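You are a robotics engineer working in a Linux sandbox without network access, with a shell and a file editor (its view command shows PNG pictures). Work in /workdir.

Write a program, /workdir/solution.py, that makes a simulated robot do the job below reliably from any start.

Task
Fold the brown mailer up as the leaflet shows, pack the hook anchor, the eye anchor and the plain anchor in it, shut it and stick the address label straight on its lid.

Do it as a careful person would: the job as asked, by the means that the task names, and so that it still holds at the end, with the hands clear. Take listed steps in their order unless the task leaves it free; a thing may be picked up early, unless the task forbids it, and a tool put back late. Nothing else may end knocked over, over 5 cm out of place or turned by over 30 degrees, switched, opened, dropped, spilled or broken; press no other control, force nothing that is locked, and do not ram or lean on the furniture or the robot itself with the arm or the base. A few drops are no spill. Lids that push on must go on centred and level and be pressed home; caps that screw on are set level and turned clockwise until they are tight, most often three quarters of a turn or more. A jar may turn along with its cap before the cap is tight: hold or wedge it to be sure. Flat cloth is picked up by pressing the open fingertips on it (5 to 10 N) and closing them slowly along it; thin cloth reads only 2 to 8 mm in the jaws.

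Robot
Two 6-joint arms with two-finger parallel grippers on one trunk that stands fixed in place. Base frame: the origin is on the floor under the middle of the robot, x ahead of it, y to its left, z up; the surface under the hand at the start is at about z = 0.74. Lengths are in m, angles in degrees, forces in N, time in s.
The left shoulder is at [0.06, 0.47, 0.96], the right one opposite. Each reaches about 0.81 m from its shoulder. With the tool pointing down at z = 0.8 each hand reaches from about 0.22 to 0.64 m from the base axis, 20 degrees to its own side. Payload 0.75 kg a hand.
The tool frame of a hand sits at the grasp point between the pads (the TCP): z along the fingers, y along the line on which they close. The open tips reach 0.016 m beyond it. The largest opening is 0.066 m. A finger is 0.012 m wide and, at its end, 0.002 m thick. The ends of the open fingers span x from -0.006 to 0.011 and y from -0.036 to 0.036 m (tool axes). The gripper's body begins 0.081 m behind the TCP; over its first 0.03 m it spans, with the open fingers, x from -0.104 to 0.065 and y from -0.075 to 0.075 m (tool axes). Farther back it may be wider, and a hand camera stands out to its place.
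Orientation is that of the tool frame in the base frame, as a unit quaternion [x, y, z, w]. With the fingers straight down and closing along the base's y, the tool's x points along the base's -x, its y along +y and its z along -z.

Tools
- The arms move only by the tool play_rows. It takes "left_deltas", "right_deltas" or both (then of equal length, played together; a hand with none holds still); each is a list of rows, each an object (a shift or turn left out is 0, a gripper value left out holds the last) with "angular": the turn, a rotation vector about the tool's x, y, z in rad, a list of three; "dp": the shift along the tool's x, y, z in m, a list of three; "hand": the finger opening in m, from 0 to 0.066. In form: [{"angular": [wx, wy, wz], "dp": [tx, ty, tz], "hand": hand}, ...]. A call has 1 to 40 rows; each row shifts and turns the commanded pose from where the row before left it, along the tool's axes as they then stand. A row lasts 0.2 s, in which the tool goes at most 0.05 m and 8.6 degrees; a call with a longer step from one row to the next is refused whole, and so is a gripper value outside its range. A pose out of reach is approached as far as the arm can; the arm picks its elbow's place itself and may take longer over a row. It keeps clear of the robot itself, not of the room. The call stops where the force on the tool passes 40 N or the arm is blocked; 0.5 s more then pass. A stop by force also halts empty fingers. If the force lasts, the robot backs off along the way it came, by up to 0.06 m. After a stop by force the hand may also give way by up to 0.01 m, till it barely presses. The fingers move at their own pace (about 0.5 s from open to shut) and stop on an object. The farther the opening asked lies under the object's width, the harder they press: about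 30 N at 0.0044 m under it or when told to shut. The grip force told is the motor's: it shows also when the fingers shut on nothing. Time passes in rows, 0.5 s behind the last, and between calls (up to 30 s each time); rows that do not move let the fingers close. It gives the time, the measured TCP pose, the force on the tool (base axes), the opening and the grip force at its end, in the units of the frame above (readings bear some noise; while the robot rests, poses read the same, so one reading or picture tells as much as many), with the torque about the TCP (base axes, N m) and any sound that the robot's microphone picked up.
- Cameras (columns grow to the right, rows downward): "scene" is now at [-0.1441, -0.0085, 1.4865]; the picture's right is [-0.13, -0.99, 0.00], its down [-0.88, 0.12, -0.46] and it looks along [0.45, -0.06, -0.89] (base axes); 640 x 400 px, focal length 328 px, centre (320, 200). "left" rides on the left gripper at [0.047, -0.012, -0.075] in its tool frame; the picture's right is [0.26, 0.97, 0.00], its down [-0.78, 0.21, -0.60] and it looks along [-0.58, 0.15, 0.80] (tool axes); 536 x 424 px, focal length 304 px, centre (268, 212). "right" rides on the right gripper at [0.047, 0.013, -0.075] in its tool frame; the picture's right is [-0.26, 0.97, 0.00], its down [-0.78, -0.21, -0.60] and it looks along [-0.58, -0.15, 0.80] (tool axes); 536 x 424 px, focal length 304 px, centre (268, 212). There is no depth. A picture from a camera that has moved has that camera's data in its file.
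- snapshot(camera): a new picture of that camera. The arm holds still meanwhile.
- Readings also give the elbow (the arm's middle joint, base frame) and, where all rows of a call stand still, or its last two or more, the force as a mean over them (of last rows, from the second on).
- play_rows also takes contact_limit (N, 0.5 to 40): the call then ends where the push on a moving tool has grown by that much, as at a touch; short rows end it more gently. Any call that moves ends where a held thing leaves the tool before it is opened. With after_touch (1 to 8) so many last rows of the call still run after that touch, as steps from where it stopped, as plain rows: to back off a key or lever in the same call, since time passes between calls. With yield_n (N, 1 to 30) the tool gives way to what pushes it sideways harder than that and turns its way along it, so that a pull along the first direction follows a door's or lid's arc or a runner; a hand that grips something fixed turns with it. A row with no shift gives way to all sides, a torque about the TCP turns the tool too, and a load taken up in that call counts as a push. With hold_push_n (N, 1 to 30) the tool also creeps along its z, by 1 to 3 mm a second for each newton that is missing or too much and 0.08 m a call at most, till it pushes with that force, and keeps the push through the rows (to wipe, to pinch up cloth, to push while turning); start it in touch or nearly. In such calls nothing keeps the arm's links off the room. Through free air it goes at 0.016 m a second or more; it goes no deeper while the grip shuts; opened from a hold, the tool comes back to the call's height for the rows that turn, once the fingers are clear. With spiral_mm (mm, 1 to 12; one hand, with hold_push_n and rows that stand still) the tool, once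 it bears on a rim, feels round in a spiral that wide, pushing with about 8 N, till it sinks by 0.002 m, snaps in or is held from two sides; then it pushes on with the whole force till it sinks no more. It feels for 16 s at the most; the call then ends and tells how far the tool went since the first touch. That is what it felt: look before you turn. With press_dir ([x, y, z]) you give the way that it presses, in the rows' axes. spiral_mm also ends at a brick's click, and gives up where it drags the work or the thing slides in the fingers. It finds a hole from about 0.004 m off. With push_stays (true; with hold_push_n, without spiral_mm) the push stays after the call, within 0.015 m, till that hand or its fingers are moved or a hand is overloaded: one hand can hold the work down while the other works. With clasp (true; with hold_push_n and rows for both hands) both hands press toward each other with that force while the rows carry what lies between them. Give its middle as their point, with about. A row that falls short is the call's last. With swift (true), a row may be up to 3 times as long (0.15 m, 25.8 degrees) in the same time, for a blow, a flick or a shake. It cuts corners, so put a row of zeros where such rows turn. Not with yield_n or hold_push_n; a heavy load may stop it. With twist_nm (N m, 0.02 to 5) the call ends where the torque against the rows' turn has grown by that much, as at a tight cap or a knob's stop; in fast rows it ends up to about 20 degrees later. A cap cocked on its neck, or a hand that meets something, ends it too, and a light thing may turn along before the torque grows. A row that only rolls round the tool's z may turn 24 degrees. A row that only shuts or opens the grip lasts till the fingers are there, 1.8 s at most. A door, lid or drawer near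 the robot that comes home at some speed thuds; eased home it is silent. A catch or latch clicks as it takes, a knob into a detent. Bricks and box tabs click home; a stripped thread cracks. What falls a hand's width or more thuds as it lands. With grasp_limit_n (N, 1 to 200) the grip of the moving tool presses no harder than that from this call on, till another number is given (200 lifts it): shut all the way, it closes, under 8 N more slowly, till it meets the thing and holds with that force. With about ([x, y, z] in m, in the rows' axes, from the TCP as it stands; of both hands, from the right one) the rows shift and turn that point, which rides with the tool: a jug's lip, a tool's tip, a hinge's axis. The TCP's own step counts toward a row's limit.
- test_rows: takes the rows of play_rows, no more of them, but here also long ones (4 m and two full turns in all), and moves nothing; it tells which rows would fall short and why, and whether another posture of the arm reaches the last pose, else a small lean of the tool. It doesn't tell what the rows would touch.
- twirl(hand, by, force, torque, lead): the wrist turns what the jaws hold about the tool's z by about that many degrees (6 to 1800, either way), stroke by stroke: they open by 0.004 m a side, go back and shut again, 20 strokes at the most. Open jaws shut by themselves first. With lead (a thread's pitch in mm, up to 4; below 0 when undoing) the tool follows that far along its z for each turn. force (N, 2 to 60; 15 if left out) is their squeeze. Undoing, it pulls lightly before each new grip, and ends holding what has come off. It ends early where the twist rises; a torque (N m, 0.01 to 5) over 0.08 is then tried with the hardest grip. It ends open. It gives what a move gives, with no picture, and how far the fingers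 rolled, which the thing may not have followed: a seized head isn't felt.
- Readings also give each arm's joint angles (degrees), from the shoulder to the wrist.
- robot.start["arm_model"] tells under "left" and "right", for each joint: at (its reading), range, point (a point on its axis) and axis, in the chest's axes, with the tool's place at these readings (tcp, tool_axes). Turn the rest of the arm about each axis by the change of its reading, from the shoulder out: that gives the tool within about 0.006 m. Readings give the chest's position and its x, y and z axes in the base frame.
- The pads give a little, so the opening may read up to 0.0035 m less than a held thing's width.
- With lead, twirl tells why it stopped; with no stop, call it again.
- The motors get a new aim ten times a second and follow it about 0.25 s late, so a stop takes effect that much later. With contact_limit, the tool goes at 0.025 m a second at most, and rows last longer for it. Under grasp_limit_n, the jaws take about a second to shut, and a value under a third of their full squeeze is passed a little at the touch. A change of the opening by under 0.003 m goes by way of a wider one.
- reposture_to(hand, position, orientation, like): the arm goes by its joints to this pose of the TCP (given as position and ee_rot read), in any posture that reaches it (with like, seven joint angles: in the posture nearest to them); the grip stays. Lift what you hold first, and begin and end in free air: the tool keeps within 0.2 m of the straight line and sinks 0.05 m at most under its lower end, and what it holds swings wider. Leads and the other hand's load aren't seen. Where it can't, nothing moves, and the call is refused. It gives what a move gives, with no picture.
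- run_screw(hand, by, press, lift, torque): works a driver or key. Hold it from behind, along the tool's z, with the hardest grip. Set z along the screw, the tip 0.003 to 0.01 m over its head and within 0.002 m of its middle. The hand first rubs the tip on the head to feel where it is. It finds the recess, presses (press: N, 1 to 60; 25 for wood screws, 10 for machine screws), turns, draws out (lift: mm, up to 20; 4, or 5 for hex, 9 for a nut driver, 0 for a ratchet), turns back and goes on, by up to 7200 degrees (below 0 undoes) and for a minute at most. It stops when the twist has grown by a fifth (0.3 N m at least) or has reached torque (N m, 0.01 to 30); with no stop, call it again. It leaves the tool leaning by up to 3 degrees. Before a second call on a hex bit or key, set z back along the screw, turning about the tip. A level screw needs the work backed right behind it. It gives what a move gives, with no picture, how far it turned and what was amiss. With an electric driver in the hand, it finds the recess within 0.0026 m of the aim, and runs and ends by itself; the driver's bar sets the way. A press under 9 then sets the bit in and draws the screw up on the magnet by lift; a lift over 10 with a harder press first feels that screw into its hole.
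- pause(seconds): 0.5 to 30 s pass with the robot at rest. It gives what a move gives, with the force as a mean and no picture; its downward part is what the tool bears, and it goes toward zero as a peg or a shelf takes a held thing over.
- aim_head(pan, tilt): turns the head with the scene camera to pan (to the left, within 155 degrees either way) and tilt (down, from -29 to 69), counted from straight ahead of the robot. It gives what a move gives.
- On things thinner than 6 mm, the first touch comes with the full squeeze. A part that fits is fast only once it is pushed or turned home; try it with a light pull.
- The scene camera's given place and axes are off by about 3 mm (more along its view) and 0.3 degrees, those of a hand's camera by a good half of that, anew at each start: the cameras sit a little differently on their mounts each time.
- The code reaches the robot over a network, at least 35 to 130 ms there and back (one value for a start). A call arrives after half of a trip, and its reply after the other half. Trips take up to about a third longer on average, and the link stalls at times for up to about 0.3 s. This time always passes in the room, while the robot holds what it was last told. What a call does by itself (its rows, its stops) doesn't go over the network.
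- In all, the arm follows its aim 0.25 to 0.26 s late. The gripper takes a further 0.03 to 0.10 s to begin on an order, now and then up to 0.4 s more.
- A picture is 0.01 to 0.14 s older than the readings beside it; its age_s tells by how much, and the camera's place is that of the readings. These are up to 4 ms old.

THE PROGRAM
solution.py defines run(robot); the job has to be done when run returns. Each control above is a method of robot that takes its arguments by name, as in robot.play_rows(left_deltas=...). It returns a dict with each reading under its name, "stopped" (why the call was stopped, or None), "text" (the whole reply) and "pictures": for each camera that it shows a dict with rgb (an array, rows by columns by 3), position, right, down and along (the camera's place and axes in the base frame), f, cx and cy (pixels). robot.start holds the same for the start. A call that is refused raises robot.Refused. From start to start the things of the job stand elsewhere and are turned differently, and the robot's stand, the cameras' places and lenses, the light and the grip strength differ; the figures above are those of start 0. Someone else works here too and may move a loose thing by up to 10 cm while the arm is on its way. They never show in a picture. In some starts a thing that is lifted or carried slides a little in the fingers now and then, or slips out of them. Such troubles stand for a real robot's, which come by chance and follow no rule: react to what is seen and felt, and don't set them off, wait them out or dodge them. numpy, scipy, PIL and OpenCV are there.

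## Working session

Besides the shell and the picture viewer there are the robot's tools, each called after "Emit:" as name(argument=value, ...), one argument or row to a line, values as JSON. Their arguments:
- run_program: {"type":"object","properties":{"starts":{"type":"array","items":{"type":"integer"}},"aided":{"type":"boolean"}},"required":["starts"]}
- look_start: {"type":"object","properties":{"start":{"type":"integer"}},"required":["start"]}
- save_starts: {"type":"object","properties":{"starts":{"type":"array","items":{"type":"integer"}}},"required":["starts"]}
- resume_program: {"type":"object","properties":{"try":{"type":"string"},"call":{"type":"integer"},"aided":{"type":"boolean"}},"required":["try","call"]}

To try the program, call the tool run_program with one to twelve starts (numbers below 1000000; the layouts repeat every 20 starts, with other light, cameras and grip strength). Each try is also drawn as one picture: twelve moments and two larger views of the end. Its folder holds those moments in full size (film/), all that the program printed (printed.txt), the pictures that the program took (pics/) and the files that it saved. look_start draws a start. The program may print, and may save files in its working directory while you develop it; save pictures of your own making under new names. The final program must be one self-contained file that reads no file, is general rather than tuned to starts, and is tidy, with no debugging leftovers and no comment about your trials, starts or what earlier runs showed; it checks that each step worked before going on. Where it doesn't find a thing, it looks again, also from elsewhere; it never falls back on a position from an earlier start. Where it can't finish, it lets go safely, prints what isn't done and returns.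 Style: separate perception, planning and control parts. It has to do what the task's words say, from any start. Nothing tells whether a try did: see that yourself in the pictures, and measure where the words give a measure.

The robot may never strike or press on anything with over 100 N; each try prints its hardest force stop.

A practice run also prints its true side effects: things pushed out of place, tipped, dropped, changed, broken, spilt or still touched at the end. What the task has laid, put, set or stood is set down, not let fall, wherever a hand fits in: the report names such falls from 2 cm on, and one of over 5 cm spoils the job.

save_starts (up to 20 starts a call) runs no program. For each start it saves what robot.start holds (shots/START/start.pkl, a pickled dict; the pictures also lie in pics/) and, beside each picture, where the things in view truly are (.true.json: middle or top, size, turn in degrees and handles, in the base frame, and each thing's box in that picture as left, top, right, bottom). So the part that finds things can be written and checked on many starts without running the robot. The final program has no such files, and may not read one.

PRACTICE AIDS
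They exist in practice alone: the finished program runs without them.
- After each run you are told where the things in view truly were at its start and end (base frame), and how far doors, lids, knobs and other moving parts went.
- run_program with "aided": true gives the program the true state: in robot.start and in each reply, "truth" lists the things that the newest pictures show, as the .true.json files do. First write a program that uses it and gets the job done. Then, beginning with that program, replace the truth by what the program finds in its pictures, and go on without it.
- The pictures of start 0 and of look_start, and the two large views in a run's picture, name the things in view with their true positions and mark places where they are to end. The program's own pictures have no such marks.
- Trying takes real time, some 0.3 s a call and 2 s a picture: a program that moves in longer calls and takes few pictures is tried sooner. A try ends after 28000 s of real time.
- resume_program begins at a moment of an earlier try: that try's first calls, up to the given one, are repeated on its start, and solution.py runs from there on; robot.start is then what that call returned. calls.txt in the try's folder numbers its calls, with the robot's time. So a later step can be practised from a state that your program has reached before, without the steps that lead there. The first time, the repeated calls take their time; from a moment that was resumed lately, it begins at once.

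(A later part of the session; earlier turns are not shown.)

View /tmp/m.png

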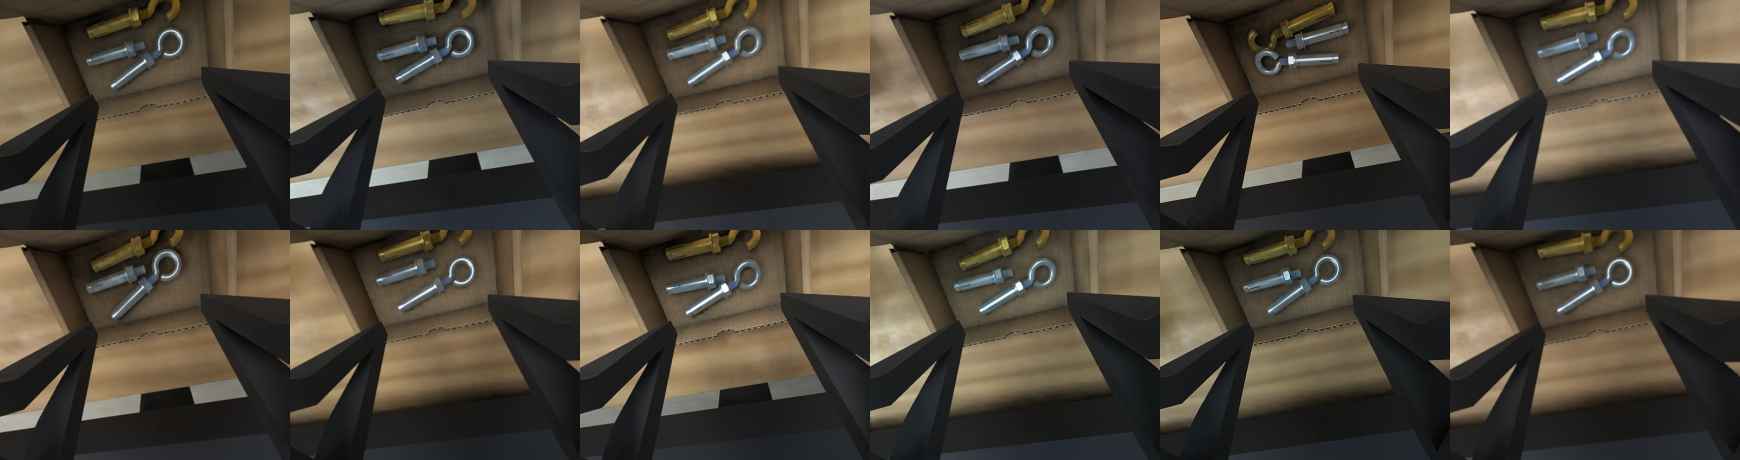

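Emit:
run_program(
  starts=[602,605,606,607,608,609,610,611],
)

```text
start 602: the program ran to its end; ended at 1003 s after 397 calls; force stops 0; side effects: none; picture: runs/079_start602/film.png
truly, at the start (base frame, m): brown mailer middle [0.304, -0.033, 0.741], turned -114.0 degrees; hook anchor middle [0.342, -0.365, 0.755], turned -84.0 degrees; brown mailer inside top [0.308, -0.035, 0.743], turned -114.0 degrees; eye anchor middle [0.407, -0.358, 0.755], turned -84.0 degrees; plain anchor middle [0.47, -0.332, 0.756], turned -84.0 degrees; address label middle [0.463, 0.268, 0.815], turned -92.0 degrees; brown mailer left outer wall middle [0.355, 0.084, 0.741], turned to -0.0 degrees (shut 90.0, open 0.0); brown mailer left wall top middle [0.368, 0.113, 0.741], turned to 0.0 degrees (shut 90.0, open 0.0); brown mailer left back ear middle [0.429, 0.043, 0.741], turned to 0.0 degrees (shut 90.0, open 0.0); brown mailer left front ear middle [0.275, 0.11, 0.741], turned to -0.0 degrees (shut 90.0, open 0.0); brown mailer left inner wall middle [0.381, 0.142, 0.741], turned to 0.0 degrees (shut 90.0, open 0.0); brown mailer back wall middle [0.383, -0.068, 0.741], turned to -0.0 degrees (shut 90.0, open 0.0); brown mailer front wall middle [0.226, 0.001, 0.741], turned to 0.0 degrees (shut 90.0, open 0.0); brown mailer left lid wing middle [0.504, -0.002, 0.741], turned to 0.0 degrees (shut 90.0, open 0.0); brown mailer lid middle [0.459, -0.101, 0.741], turned to -0.0 degrees (shut 90.0, open 0.0); orange sample tray middle [0.406, -0.355, 0.748], turned -84.0 degrees
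truly, at the end (base frame, m): address label middle [0.395, -0.041, 0.799], turned -90.0 degrees; orange sample tray middle [0.4, -0.356, 0.748], turned -83.0 degrees; teal t-shirt middle [0.527, 0.469, 0.777]; label feeder middle [0.506, 0.267, 0.777], turned -92.0 degrees; blue shorts middle [0.532, -0.559, 0.772]; brown mailer right wall top middle [0.393, -0.116, 0.8], turned to 87.9 degrees (shut 90.0, open 0.0); brown mailer right inner wall middle [0.394, -0.112, 0.771], turned to 91.4 degrees (shut 90.0, open 0.0); brown mailer left wall top middle [0.4, 0.074, 0.8], turned to 84.6 degrees (shut 90.0, open 0.0); brown mailer left inner wall middle [0.4, 0.07, 0.772], turned to 94.7 degrees (shut 90.0, open 0.0)
truly, parts that move: brown mailer left outer wall turns from 90 (shut) to 0 (open) degrees: -0 at the start, -1.6 to 90.4 on the way, 89.5 at the end; brown mailer left wall top turns from 90 (shut) to 0 (open) degrees: 0 at the start, -0.2 to 84.7 on the way, 84.6 at the end; brown mailer left back ear turns from 90 (shut) to 0 (open) degrees: 0 at the start, -22 to 154.1 on the way, 89.5 at the end; brown mailer left front ear turns from 90 (shut) to 0 (open) degrees: -0 at the start, -27.9 to 146.9 on the way, 89.5 at the end; brown mailer left inner wall turns from 90 (shut) to 0 (open) degrees: 0 at the start, 0 to 110.4 on the way, 94.7 at the end; brown mailer back wall turns from 90 (shut) to 0 (open) degrees: -0 at the start, -0.1 to 90.1 on the way, 90.1 at the end; brown mailer front wall turns from 90 (shut) to 0 (open) degrees: 0 at the start, 0 to 146.9 on the way, 86 at the end; brown mailer left lid wing turns from 90 (shut) to 0 (open) degrees: 0 at the start, 0 to 172 on the way, 97.9 at the end

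start 605: the program ran to its end; ended at 1067 s after 407 calls; force stops 0; side effects: none; picture: runs/079_start605/film.png
truly, at the start (base frame, m): brown mailer middle [0.3, -0.077, 0.741], turned -81.0 degrees; hook anchor middle [0.305, -0.387, 0.755], turned -176.0 degrees; brown mailer inside top [0.304, -0.076, 0.743], turned -81.0 degrees; eye anchor middle [0.309, -0.452, 0.755], turned -176.0 degrees; plain anchor middle [0.333, -0.517, 0.756], turned -176.0 degrees; address label middle [0.382, 0.304, 0.815], turned -102.0 degrees; brown mailer left outer wall middle [0.279, 0.049, 0.741], turned to -0.0 degrees (shut 90.0, open 0.0); brown mailer front wall middle [0.216, -0.09, 0.741], turned to 0.0 degrees (shut 90.0, open 0.0); brown mailer left front ear middle [0.198, 0.028, 0.741], turned to -0.0 degrees (shut 90.0, open 0.0); brown mailer left wall top middle [0.274, 0.081, 0.741], turned to 0.0 degrees (shut 90.0, open 0.0); brown mailer left back ear middle [0.364, 0.055, 0.741], turned to 0.0 degrees (shut 90.0, open 0.0); brown mailer back wall middle [0.384, -0.063, 0.741], turned to -0.0 degrees (shut 90.0, open 0.0); orange sample tray middle [0.313, -0.451, 0.748], turned -176.0 degrees; brown mailer right inner wall middle [0.33, -0.266, 0.741], turned to 0.0 degrees (shut 90.0, open 0.0); brown mailer left inner wall middle [0.269, 0.113, 0.741], turned to 0.0 degrees (shut 90.0, open 0.0); brown mailer right wall top middle [0.325, -0.235, 0.741], turned to 0.0 degrees (shut 90.0, open 0.0)
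truly, at the end (base frame, m): address label middle [0.394, -0.047, 0.799], turned -90.0 degrees; orange sample tray middle [0.313, -0.454, 0.748], turned -176.0 degrees; label feeder middle [0.424, 0.295, 0.777], turned -102.0 degrees; teal t-shirt middle [0.527, 0.469, 0.777]; blue shorts middle [0.532, -0.559, 0.772]; brown mailer right wall top middle [0.395, -0.122, 0.8], turned to 86.4 degrees (shut 90.0, open 0.0); brown mailer right inner wall middle [0.395, -0.118, 0.771], turned to 92.9 degrees (shut 90.0, open 0.0); brown mailer left wall top middle [0.396, 0.068, 0.8], turned to 87.0 degrees (shut 90.0, open 0.0); brown mailer left inner wall middle [0.396, 0.065, 0.771], turned to 92.3 degrees (shut 90.0, open 0.0)
truly, parts that move: brown mailer left outer wall turns from 90 (shut) to 0 (open) degrees: -0 at the start, -2.2 to 90.4 on the way, 89.5 at the end; brown mailer front wall turns from 90 (shut) to 0 (open) degrees: 0 at the start, 0 to 146.3 on the way, 83.9 at the end; brown mailer left front ear turns from 90 (shut) to 0 (open) degrees: -0 at the start, -27.9 to 148.5 on the way, 89.4 at the end; brown mailer left wall top turns from 90 (shut) to 0 (open) degrees: 0 at the start, -0.1 to 87.1 on the way, 87 at the end; brown mailer left back ear turns from 90 (shut) to 0 (open) degrees: 0 at the start, -21.6 to 154.5 on the way, 89.5 at the end; brown mailer back wall turns from 90 (shut) to 0 (open) degrees: -0 at the start, -0.1 to 91.3 on the way, 91.3 at the end; brown mailer right inner wall turns from 90 (shut) to 0 (open) degrees: 0 at the start, 0 to 109.4 on the way, 92.9 at the end; brown mailer left inner wall turns from 90 (shut) to 0 (open) degrees: 0 at the start, 0 to 109.7 on the way, 92.3 at the end

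start 606: the program ran to its end; ended at 1125 s after 443 calls; force stops 0; side effects: none; picture: runs/079_start606/film.png
truly, at the start (base frame, m): brown mailer middle [0.348, 0.049, 0.741], turned -81.0 degrees; hook anchor middle [0.396, -0.319, 0.755], turned -90.0 degrees; brown mailer inside top [0.352, 0.05, 0.743], turned -81.0 degrees; eye anchor middle [0.461, -0.319, 0.755], turned -90.0 degrees; plain anchor middle [0.527, -0.3, 0.756], turned -90.0 degrees; address label middle [0.434, 0.255, 0.815], turned -65.0 degrees; brown mailer back wall middle [0.433, 0.062, 0.741], turned to -0.0 degrees (shut 90.0, open 0.0); brown mailer front wall middle [0.264, 0.036, 0.741], turned to 0.0 degrees (shut 90.0, open 0.0); brown mailer right outer wall middle [0.368, -0.077, 0.741], turned to -0.0 degrees (shut 90.0, open 0.0); brown mailer left outer wall middle [0.329, 0.175, 0.741], turned to -0.0 degrees (shut 90.0, open 0.0); brown mailer right back ear middle [0.45, -0.056, 0.741], turned to 0.0 degrees (shut 90.0, open 0.0); orange sample tray middle [0.46, -0.315, 0.748], turned -90.0 degrees; brown mailer right front ear middle [0.283, -0.082, 0.741], turned to -0.0 degrees (shut 90.0, open 0.0); brown mailer left back ear middle [0.413, 0.18, 0.741], turned to 0.0 degrees (shut 90.0, open 0.0); brown mailer left front ear middle [0.247, 0.155, 0.741], turned to -0.0 degrees (shut 90.0, open 0.0); brown mailer right wall top middle [0.373, -0.109, 0.741], turned to 0.0 degrees (shut 90.0, open 0.0)
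truly, at the end (base frame, m): address label middle [0.398, -0.051, 0.799], turned -91.0 degrees; label feeder middle [0.473, 0.273, 0.777], turned -65.0 degrees; orange sample tray middle [0.456, -0.316, 0.748], turned -90.0 degrees; teal t-shirt middle [0.577, 0.519, 0.777]; blue shorts middle [0.582, -0.509, 0.772]; brown mailer right wall top middle [0.401, -0.124, 0.8], turned to 87.9 degrees (shut 90.0, open 0.0); brown mailer right inner wall middle [0.401, -0.12, 0.771], turned to 91.4 degrees (shut 90.0, open 0.0); brown mailer left wall top middle [0.405, 0.066, 0.8], turned to 80.9 degrees (shut 90.0, open 0.0); brown mailer left inner wall middle [0.405, 0.062, 0.772], turned to 98.3 degrees (shut 90.0, open 0.0)
truly, parts that move: brown mailer back wall turns from 90 (shut) to 0 (open) degrees: -0 at the start, -0 to 91.3 on the way, 91.3 at the end; brown mailer front wall turns from 90 (shut) to 0 (open) degrees: 0 at the start, 0 to 147.2 on the way, 86 at the end; brown mailer right outer wall turns from 90 (shut) to 0 (open) degrees: -0 at the start, -0.2 to 90.4 on the way, 89.5 at the end; brown mailer left outer wall turns from 90 (shut) to 0 (open) degrees: -0 at the start, -0.2 to 90.4 on the way, 89.6 at the end; brown mailer right back ear turns from 90 (shut) to 0 (open) degrees: 0 at the start, -20.2 to 151.2 on the way, 89.5 at the end; brown mailer right front ear turns from 90 (shut) to 0 (open) degrees: -0 at the start, -26.1 to 146.3 on the way, 89.5 at the end; brown mailer left back ear turns from 90 (shut) to 0 (open) degrees: 0 at the start, -18.8 to 151 on the way, 89.5 at the end; brown mailer left front ear turns from 90 (shut) to 0 (open) degrees: -0 at the start, -29 to 142.1 on the way, 89.5 at the end

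start 607: the program ran to its end; ended at 1015 s after 415 calls; force stops 0; side effects: none; picture: runs/079_start607/film.png
truly, at the start (base frame, m): brown mailer middle [0.323, -0.001, 0.741], turned -104.0 degrees; hook anchor middle [0.396, -0.319, 0.755], turned -90.0 degrees; brown mailer inside top [0.327, -0.002, 0.743], turned -104.0 degrees; eye anchor middle [0.461, -0.319, 0.755], turned -90.0 degrees; plain anchor middle [0.527, -0.3, 0.756], turned -90.0 degrees; address label middle [0.49, 0.299, 0.815], turned -118.0 degrees; brown mailer left outer wall middle [0.353, 0.123, 0.741], turned to -0.0 degrees (shut 90.0, open 0.0); orange sample tray middle [0.46, -0.315, 0.748], turned -90.0 degrees; brown mailer left back ear middle [0.433, 0.096, 0.741], turned to 0.0 degrees (shut 90.0, open 0.0); brown mailer back wall middle [0.406, -0.021, 0.741], turned to -0.0 degrees (shut 90.0, open 0.0); brown mailer left wall top middle [0.361, 0.155, 0.741], turned to 0.0 degrees (shut 90.0, open 0.0); brown mailer left front ear middle [0.269, 0.136, 0.741], turned to -0.0 degrees (shut 90.0, open 0.0); brown mailer front wall middle [0.24, 0.019, 0.741], turned to 0.0 degrees (shut 90.0, open 0.0); brown mailer left inner wall middle [0.368, 0.185, 0.741], turned to 0.0 degrees (shut 90.0, open 0.0); brown mailer left lid wing middle [0.514, 0.064, 0.741], turned to 0.0 degrees (shut 90.0, open 0.0); brown mailer lid middle [0.487, -0.041, 0.741], turned to -0.0 degrees (shut 90.0, open 0.0)
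truly, at the end (base frame, m): address label middle [0.396, -0.049, 0.799], turned -91.0 degrees; orange sample tray middle [0.457, -0.316, 0.748], turned -90.0 degrees; label feeder middle [0.528, 0.279, 0.777], turned -119.0 degrees; teal t-shirt middle [0.577, 0.519, 0.777]; blue shorts middle [0.582, -0.509, 0.772]; brown mailer right wall top middle [0.4, -0.12, 0.799], turned to 90.5 degrees (shut 90.0, open 0.0); brown mailer left wall top middle [0.399, 0.07, 0.8], turned to 84.6 degrees (shut 90.0, open 0.0)
truly, parts that move: brown mailer left outer wall turns from 90 (shut) to 0 (open) degrees: -0 at the start, -2.8 to 90.4 on the way, 89.5 at the end; brown mailer left back ear turns from 90 (shut) to 0 (open) degrees: 0 at the start, -23 to 153 on the way, 89.5 at the end; brown mailer back wall turns from 90 (shut) to 0 (open) degrees: -0 at the start, -0.1 to 91.3 on the way, 91.3 at the end; brown mailer left wall top turns from 90 (shut) to 0 (open) degrees: 0 at the start, -0.1 to 84.7 on the way, 84.6 at the end; brown mailer left front ear turns from 90 (shut) to 0 (open) degrees: -0 at the start, -29.9 to 152.1 on the way, 89.6 at the end; brown mailer front wall turns from 90 (shut) to 0 (open) degrees: 0 at the start, 0 to 147.4 on the way, 86.3 at the end; brown mailer left inner wall turns from 90 (shut) to 0 (open) degrees: 0 at the start, 0 to 110.3 on the way, 94.6 at the end; brown mailer left lid wing turns from 90 (shut) to 0 (open) degrees: 0 at the start, 0 to 172 on the way, 98.1 at the end

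start 608: the program ran to its end; ended at 1040 s after 424 calls; force stops 0; side effects: none; picture: runs/079_start608/film.png
truly, at the start (base frame, m): brown mailer middle [0.357, 0.003, 0.741], turned -96.0 degrees; hook anchor middle [0.396, -0.369, 0.755], turned -90.0 degrees; brown mailer inside top [0.361, 0.002, 0.743], turned -96.0 degrees; eye anchor middle [0.461, -0.369, 0.755], turned -90.0 degrees; plain anchor middle [0.527, -0.35, 0.756], turned -90.0 degrees; address label middle [0.437, 0.296, 0.815], turned -114.0 degrees; brown mailer left outer wall middle [0.371, 0.13, 0.741], turned to -0.0 degrees (shut 90.0, open 0.0); brown mailer left front ear middle [0.286, 0.131, 0.741], turned to -0.0 degrees (shut 90.0, open 0.0); brown mailer left wall top middle [0.374, 0.162, 0.741], turned to 0.0 degrees (shut 90.0, open 0.0); brown mailer front wall middle [0.272, 0.012, 0.741], turned to 0.0 degrees (shut 90.0, open 0.0); brown mailer left inner wall middle [0.377, 0.193, 0.741], turned to 0.0 degrees (shut 90.0, open 0.0); brown mailer left back ear middle [0.453, 0.113, 0.741], turned to 0.0 degrees (shut 90.0, open 0.0); brown mailer back wall middle [0.442, -0.006, 0.741], turned to -0.0 degrees (shut 90.0, open 0.0); brown mailer left lid wing middle [0.538, 0.092, 0.741], turned to 0.0 degrees (shut 90.0, open 0.0); brown mailer right front ear middle [0.261, -0.108, 0.741], turned to -0.0 degrees (shut 90.0, open 0.0); brown mailer right outer wall middle [0.344, -0.124, 0.741], turned to -0.0 degrees (shut 90.0, open 0.0)
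truly, at the end (base frame, m): address label middle [0.38, -0.045, 0.799], turned -91.0 degrees; orange sample tray middle [0.453, -0.366, 0.748], turned -89.0 degrees; label feeder middle [0.476, 0.278, 0.777], turned -114.0 degrees; teal t-shirt middle [0.577, 0.469, 0.777]; brown mailer right wall top middle [0.381, -0.12, 0.8], turned to 82.4 degrees (shut 90.0, open 0.0); blue shorts middle [0.582, -0.559, 0.772]; brown mailer right inner wall middle [0.381, -0.116, 0.772], turned to 96.8 degrees (shut 90.0, open 0.0); brown mailer left wall top middle [0.384, 0.07, 0.8], turned to 82.1 degrees (shut 90.0, open 0.0); brown mailer left inner wall middle [0.384, 0.066, 0.772], turned to 97.1 degrees (shut 90.0, open 0.0)
truly, parts that move: brown mailer left outer wall turns from 90 (shut) to 0 (open) degrees: -0 at the start, -1.4 to 90.4 on the way, 89.6 at the end; brown mailer left front ear turns from 90 (shut) to 0 (open) degrees: -0 at the start, -27.7 to 146.7 on the way, 89.5 at the end; brown mailer left wall top turns from 90 (shut) to 0 (open) degrees: 0 at the start, -0.2 to 82.5 on the way, 82.1 at the end; brown mailer front wall turns from 90 (shut) to 0 (open) degrees: 0 at the start, 0 to 146.3 on the way, 85.3 at the end; brown mailer left inner wall turns from 90 (shut) to 0 (open) degrees: 0 at the start, -0.1 to 113.9 on the way, 97.1 at the end; brown mailer left back ear turns from 90 (shut) to 0 (open) degrees: 0 at the start, -21.7 to 148.4 on the way, 89.5 at the end; brown mailer back wall turns from 90 (shut) to 0 (open) degrees: -0 at the start, -0.1 to 91.3 on the way, 91.3 at the end; brown mailer left lid wing turns from 90 (shut) to 0 (open) degrees: 0 at the start, -0.3 to 172 on the way, 98.3 at the end

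start 609: the program ran to its end; ended at 1020 s after 395 calls; force stops 0; side effects: none; picture: runs/079_start609/film.png
truly, at the start (base frame, m): brown mailer middle [0.341, 0.05, 0.741], turned -73.0 degrees; hook anchor middle [0.396, -0.319, 0.755], turned -90.0 degrees; brown mailer inside top [0.345, 0.051, 0.743], turned -73.0 degrees; eye anchor middle [0.461, -0.319, 0.755], turned -90.0 degrees; plain anchor middle [0.527, -0.3, 0.756], turned -90.0 degrees; address label middle [0.469, 0.3, 0.815], turned -86.0 degrees; brown mailer left outer wall middle [0.305, 0.172, 0.741], turned to -0.0 degrees (shut 90.0, open 0.0); brown mailer back wall middle [0.423, 0.074, 0.741], turned to -0.0 degrees (shut 90.0, open 0.0); brown mailer left back ear middle [0.388, 0.189, 0.741], turned to 0.0 degrees (shut 90.0, open 0.0); orange sample tray middle [0.46, -0.315, 0.748], turned -90.0 degrees; brown mailer left wall top middle [0.295, 0.203, 0.741], turned to 0.0 degrees (shut 90.0, open 0.0); brown mailer front wall middle [0.259, 0.026, 0.741], turned to 0.0 degrees (shut 90.0, open 0.0); brown mailer left front ear middle [0.226, 0.141, 0.741], turned to -0.0 degrees (shut 90.0, open 0.0); brown mailer left inner wall middle [0.286, 0.234, 0.741], turned to 0.0 degrees (shut 90.0, open 0.0); brown mailer left lid wing middle [0.473, 0.202, 0.741], turned to 0.0 degrees (shut 90.0, open 0.0); brown mailer lid middle [0.503, 0.098, 0.741], turned to -0.0 degrees (shut 90.0, open 0.0)
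truly, at the end (base frame, m): address label middle [0.392, -0.045, 0.799], turned -91.0 degrees; orange sample tray middle [0.451, -0.317, 0.748], turned -90.0 degrees; label feeder middle [0.512, 0.303, 0.777], turned -86.0 degrees; teal t-shirt middle [0.577, 0.519, 0.777]; blue shorts middle [0.582, -0.509, 0.772]; brown mailer right wall top middle [0.397, -0.12, 0.8], turned to 87.7 degrees (shut 90.0, open 0.0); brown mailer right inner wall middle [0.397, -0.116, 0.771], turned to 91.6 degrees (shut 90.0, open 0.0); brown mailer left wall top middle [0.397, 0.071, 0.8], turned to 84.9 degrees (shut 90.0, open 0.0); brown mailer left inner wall middle [0.397, 0.067, 0.772], turned to 94.4 degrees (shut 90.0, open 0.0)
truly, parts that move: brown mailer left outer wall turns from 90 (shut) to 0 (open) degrees: -0 at the start, -2.6 to 90.4 on the way, 89.5 at the end; brown mailer back wall turns from 90 (shut) to 0 (open) degrees: -0 at the start, -0.1 to 91.3 on the way, 91.3 at the end; brown mailer left back ear turns from 90 (shut) to 0 (open) degrees: 0 at the start, -22.9 to 152.3 on the way, 89.5 at the end; brown mailer left wall top turns from 90 (shut) to 0 (open) degrees: 0 at the start, -0.1 to 84.9 on the way, 84.9 at the end; brown mailer front wall turns from 90 (shut) to 0 (open) degrees: 0 at the start, 0 to 147.9 on the way, 86.8 at the end; brown mailer left front ear turns from 90 (shut) to 0 (open) degrees: -0 at the start, -32.5 to 147.5 on the way, 89.5 at the end; brown mailer left inner wall turns from 90 (shut) to 0 (open) degrees: 0 at the start, 0 to 109.5 on the way, 94.4 at the end; brown mailer left lid wing turns from 90 (shut) to 0 (open) degrees: 0 at the start, 0 to 172 on the way, 98.3 at the end

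start 610: the program ran to its end; ended at 1064 s after 432 calls; force stops 0; side effects: none; picture: runs/079_start610/film.png
truly, at the start (base frame, m): brown mailer middle [0.461, -0.001, 0.741], turned 125.0 degrees; hook anchor middle [0.344, -0.371, 0.755], turned -88.0 degrees; brown mailer inside top [0.458, -0.004, 0.743], turned 125.0 degrees; eye anchor middle [0.409, -0.369, 0.755], turned -88.0 degrees; plain anchor middle [0.475, -0.348, 0.756], turned -88.0 degrees; address label middle [0.428, 0.286, 0.815], turned -109.0 degrees; brown mailer right back ear middle [0.323, 0.049, 0.741], turned to 0.0 degrees (shut 90.0, open 0.0); brown mailer right outer wall middle [0.388, 0.103, 0.741], turned to -0.0 degrees (shut 90.0, open 0.0); brown mailer right wall top middle [0.37, 0.13, 0.741], turned to 0.0 degrees (shut 90.0, open 0.0); brown mailer right inner wall middle [0.352, 0.156, 0.741], turned to 0.0 degrees (shut 90.0, open 0.0); brown mailer right lid wing middle [0.259, -0.01, 0.741], turned to 0.0 degrees (shut 90.0, open 0.0); brown mailer back wall middle [0.391, -0.05, 0.741], turned to -0.0 degrees (shut 90.0, open 0.0); brown mailer right front ear middle [0.462, 0.145, 0.741], turned to -0.0 degrees (shut 90.0, open 0.0); brown mailer lid middle [0.322, -0.098, 0.741], turned to -0.0 degrees (shut 90.0, open 0.0); brown mailer front wall middle [0.531, 0.047, 0.741], turned to 0.0 degrees (shut 90.0, open 0.0); label feeder middle [0.468, 0.271, 0.777], turned -109.0 degrees
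truly, at the end (base frame, m): address label middle [0.391, -0.04, 0.799], turned -92.0 degrees; orange sample tray middle [0.405, -0.366, 0.748], turned -88.0 degrees; teal t-shirt middle [0.527, 0.469, 0.777]; label feeder middle [0.468, 0.271, 0.777], turned -109.0 degrees; blue shorts middle [0.532, -0.559, 0.772]; brown mailer right wall top middle [0.39, -0.115, 0.799], turned to 92.9 degrees (shut 90.0, open 0.0); brown mailer left wall top middle [0.394, 0.076, 0.799], turned to 91.8 degrees (shut 90.0, open 0.0)
truly, parts that move: brown mailer right back ear turns from 90 (shut) to 0 (open) degrees: 0 at the start, -22.1 to 151.4 on the way, 89.5 at the end; brown mailer right outer wall turns from 90 (shut) to 0 (open) degrees: -0 at the start, -0.2 to 90.4 on the way, 89.5 at the end; brown mailer right wall top turns from 90 (shut) to 0 (open) degrees: 0 at the start, 0 to 93.3 on the way, 92.9 at the end; brown mailer right inner wall turns from 90 (shut) to 0 (open) degrees: 0 at the start, -0.1 to 109.7 on the way, 86.2 at the end; brown mailer right lid wing turns from 90 (shut) to 0 (open) degrees: 0 at the start, 0 to 172 on the way, 98.5 at the end; brown mailer back wall turns from 90 (shut) to 0 (open) degrees: -0 at the start, -0.1 to 91.3 on the way, 91.3 at the end; brown mailer right front ear turns from 90 (shut) to 0 (open) degrees: -0 at the start, -27.1 to 151.6 on the way, 89.5 at the end; brown mailer lid turns from 90 (shut) to 0 (open) degrees: -0 at the start, -1.3 to 93.1 on the way, 91.1 at the end

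start 611: the program ran to its end; ended at 996 s after 389 calls; force stops 0; side effects: none; picture: runs/079_start611/film.png
truly, at the start (base frame, m): brown mailer middle [0.325, 0.035, 0.741], turned -82.0 degrees; hook anchor middle [0.396, -0.319, 0.755], turned -90.0 degrees; brown mailer inside top [0.329, 0.036, 0.743], turned -82.0 degrees; eye anchor middle [0.461, -0.319, 0.755], turned -90.0 degrees; plain anchor middle [0.527, -0.3, 0.756], turned -90.0 degrees; address label middle [0.494, 0.303, 0.815], turned -85.0 degrees; brown mailer right inner wall middle [0.352, -0.154, 0.741], turned to 0.0 degrees (shut 90.0, open 0.0); brown mailer right wall top middle [0.348, -0.123, 0.741], turned to 0.0 degrees (shut 90.0, open 0.0); brown mailer front wall middle [0.241, 0.023, 0.741], turned to 0.0 degrees (shut 90.0, open 0.0); brown mailer left front ear middle [0.225, 0.142, 0.741], turned to -0.0 degrees (shut 90.0, open 0.0); brown mailer left outer wall middle [0.307, 0.162, 0.741], turned to -0.0 degrees (shut 90.0, open 0.0); orange sample tray middle [0.46, -0.315, 0.748], turned -90.0 degrees; brown mailer right outer wall middle [0.343, -0.091, 0.741], turned to -0.0 degrees (shut 90.0, open 0.0); brown mailer left wall top middle [0.303, 0.194, 0.741], turned to 0.0 degrees (shut 90.0, open 0.0); brown mailer back wall middle [0.41, 0.048, 0.741], turned to -0.0 degrees (shut 90.0, open 0.0); brown mailer right front ear middle [0.259, -0.095, 0.741], turned to -0.0 degrees (shut 90.0, open 0.0)
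truly, at the end (base frame, m): address label middle [0.391, -0.043, 0.799], turned -91.0 degrees; orange sample tray middle [0.45, -0.317, 0.748], turned -89.0 degrees; label feeder middle [0.537, 0.307, 0.777], turned -85.0 degrees; blue shorts middle [0.582, -0.509, 0.772]; teal t-shirt middle [0.577, 0.519, 0.777]; brown mailer right wall top middle [0.393, -0.118, 0.8], turned to 86.3 degrees (shut 90.0, open 0.0); brown mailer left wall top middle [0.395, 0.072, 0.8], turned to 84.8 degrees (shut 90.0, open 0.0)
truly, parts that move: brown mailer right inner wall turns from 90 (shut) to 0 (open) degrees: 0 at the start, 0 to 110 on the way, 93 at the end; brown mailer right wall top turns from 90 (shut) to 0 (open) degrees: 0 at the start, 0 to 86.4 on the way, 86.3 at the end; brown mailer front wall turns from 90 (shut) to 0 (open) degrees: 0 at the start, 0 to 147.2 on the way, 86.1 at the end; brown mailer left front ear turns from 90 (shut) to 0 (open) degrees: -0 at the start, -29 to 153.4 on the way, 89.5 at the end; brown mailer left outer wall turns from 90 (shut) to 0 (open) degrees: -0 at the start, -3.4 to 90.4 on the way, 89.5 at the end; brown mailer right outer wall turns from 90 (shut) to 0 (open) degrees: -0 at the start, -0.2 to 90.4 on the way, 89.5 at the end; brown mailer left wall top turns from 90 (shut) to 0 (open) degrees: 0 at the start, -0.1 to 84.8 on the way, 84.8 at the end; brown mailer back wall turns from 90 (shut) to 0 (open) degrees: -0 at the start, -0.1 to 91.3 on the way, 91.3 at the end
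```

```bash
cd /workdir && cmp solution.py old/final_078.py && echo same && cat dev/ends.py && ls && wc -l solution.py
```

```text
same
# ends.py RUN: last look into the open box and the last film frame of each start -> /tmp/m.png
import glob,json,sys
exec(open('/workdir/old/final_078.py').read())
want=poses_of(plan_peek(),on_table(390,-25))[1]@nominal_mount(RIGHT); a=[];b=[]
for d in sorted(glob.glob(f'/workdir/runs/{sys.argv[1]}_*')):
    fs=sorted(glob.glob(d+'/pics/*_right.png')); J=[json.load(open(f[:-3]+'json')) for f in fs]
    hit=[f for f,j in zip(fs,J) if np.linalg.norm(1000*np.array(j['position'])-want.p)<40 and np.array(j['along'])@want.R[:,2]>.97]
    a.append(cv2.resize(cv2.imread(hit[-1] if hit else fs[-1]),(290,230),interpolation=cv2.INTER_AREA)); b.append(cv2.resize(cv2.imread(fs[-1])[:230,200:490],(290,230)))
cv2.imwrite('/tmp/m.png',np.vstack([np.hstack(r) for r in ((a[:6],a[6:])+((b[:6],b[6:]) if len(sys.argv)>2 else ()))]))
__pycache__
dev
mk.sh
mont.py
old
pics
pr.sh
runs
shots
solution.py
src
start0
v
2618 solution.py
```

```bash
cd /workdir && sed 's/\[:6\]/[:4]/g; s/\[6:\]/[4:]/g' dev/ends.py > /tmp/ends8.py && python3 /tmp/ends8.py 079 x && ls -d runs/079_* && ls runs/079_* | head -30
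```

```text
runs/079_start602
runs/079_start605
runs/079_start606
runs/079_start607
runs/079_start608
runs/079_start609
runs/079_start610
runs/079_start611
runs/079_start602:
calls.txt
film
film.png
pics
printed.txt
solution.py

runs/079_start605:
calls.txt
film
film.png
pics
printed.txt
solution.py

runs/079_start606:
calls.txt
film
film.png
pics
printed.txt
solution.py

runs/079_start607:
calls.txt
film
film.png
pics
printed.txt
```

View /tmp/m.png

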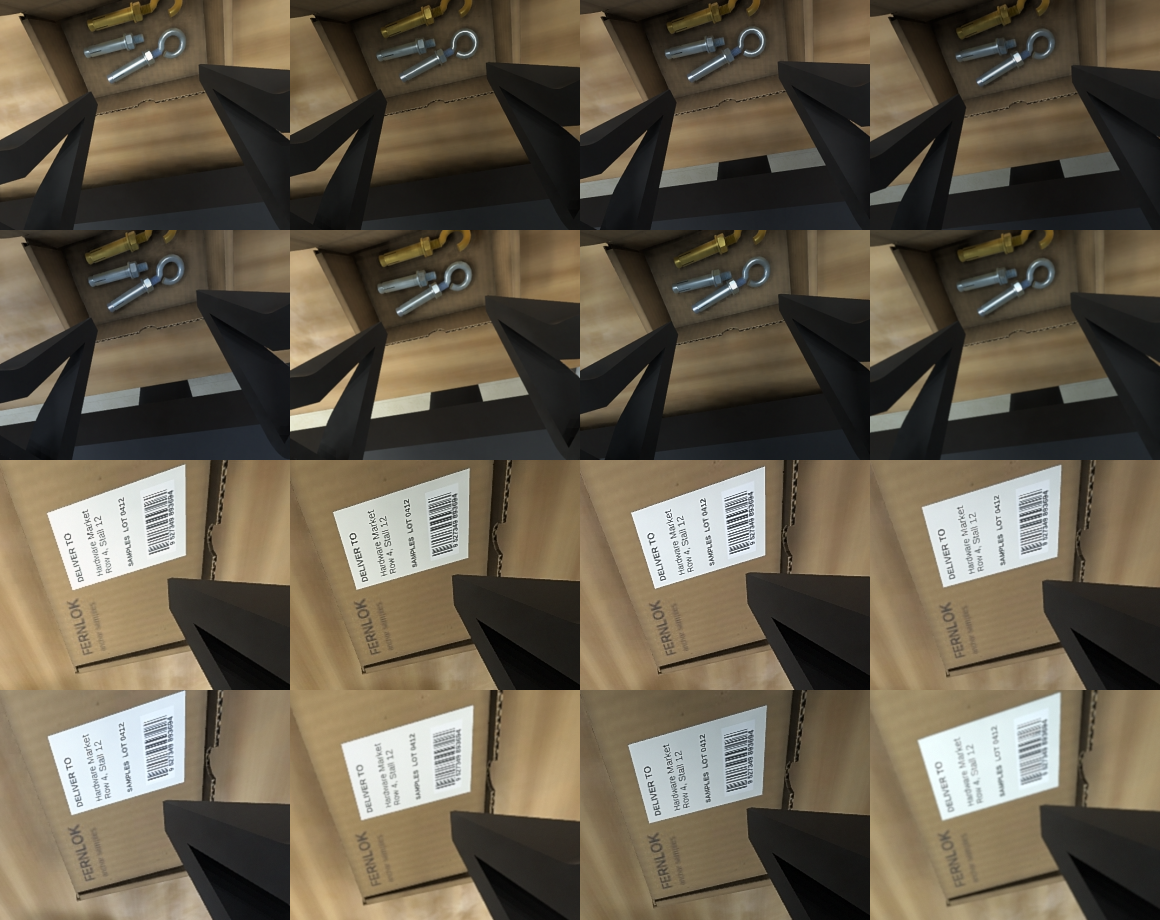

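```bash
cd /workdir && for d in runs/078_* runs/079_*; do cmp -s $d/solution.py solution.py && echo -n "same " || echo -n "DIFF "; echo "$d: $(cat $d/printed.txt | head -3)"; done; grep -nE "open\(|imread|imwrite|pickle|np\.load|np\.save|truth|^import|^from|print\(" solution.py; grep -niE "trial|earlier run|start [0-9]|debug|todo" solution.py
```

```text
same runs/078_start572: 
same runs/078_start573: 
same runs/078_start574: 
same runs/078_start575: 
same runs/078_start576: 
same runs/078_start577: 
same runs/078_start578: 
same runs/078_start579: 
same runs/078_start580: 
same runs/078_start581: 
same runs/078_start583: 
same runs/078_start584: Trying to raise the back wall: the mailer does not look as expected.
same runs/079_start602: 
same runs/079_start605: 
same runs/079_start606: 
same runs/079_start607: 
same runs/079_start608: 
same runs/079_start609: 
same runs/079_start610: 
same runs/079_start611: 
6:import re
7:from collections import namedtuple
8:from copy import copy
9:from functools import partial
10:from itertools import product
12:import cv2
13:import numpy as np
14:from scipy import ndimage
15:from scipy.optimize import minimize
16:from scipy.spatial.distance import cdist
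17:from scipy.spatial.transform import Rotation
2143:                print(f'Trying to {name}: {trouble}.')
2608:            print(f'Trying to withdraw: {trouble}.')
2617:        print('Not done:', '; '.join(name for name, _ in steps_left))
```

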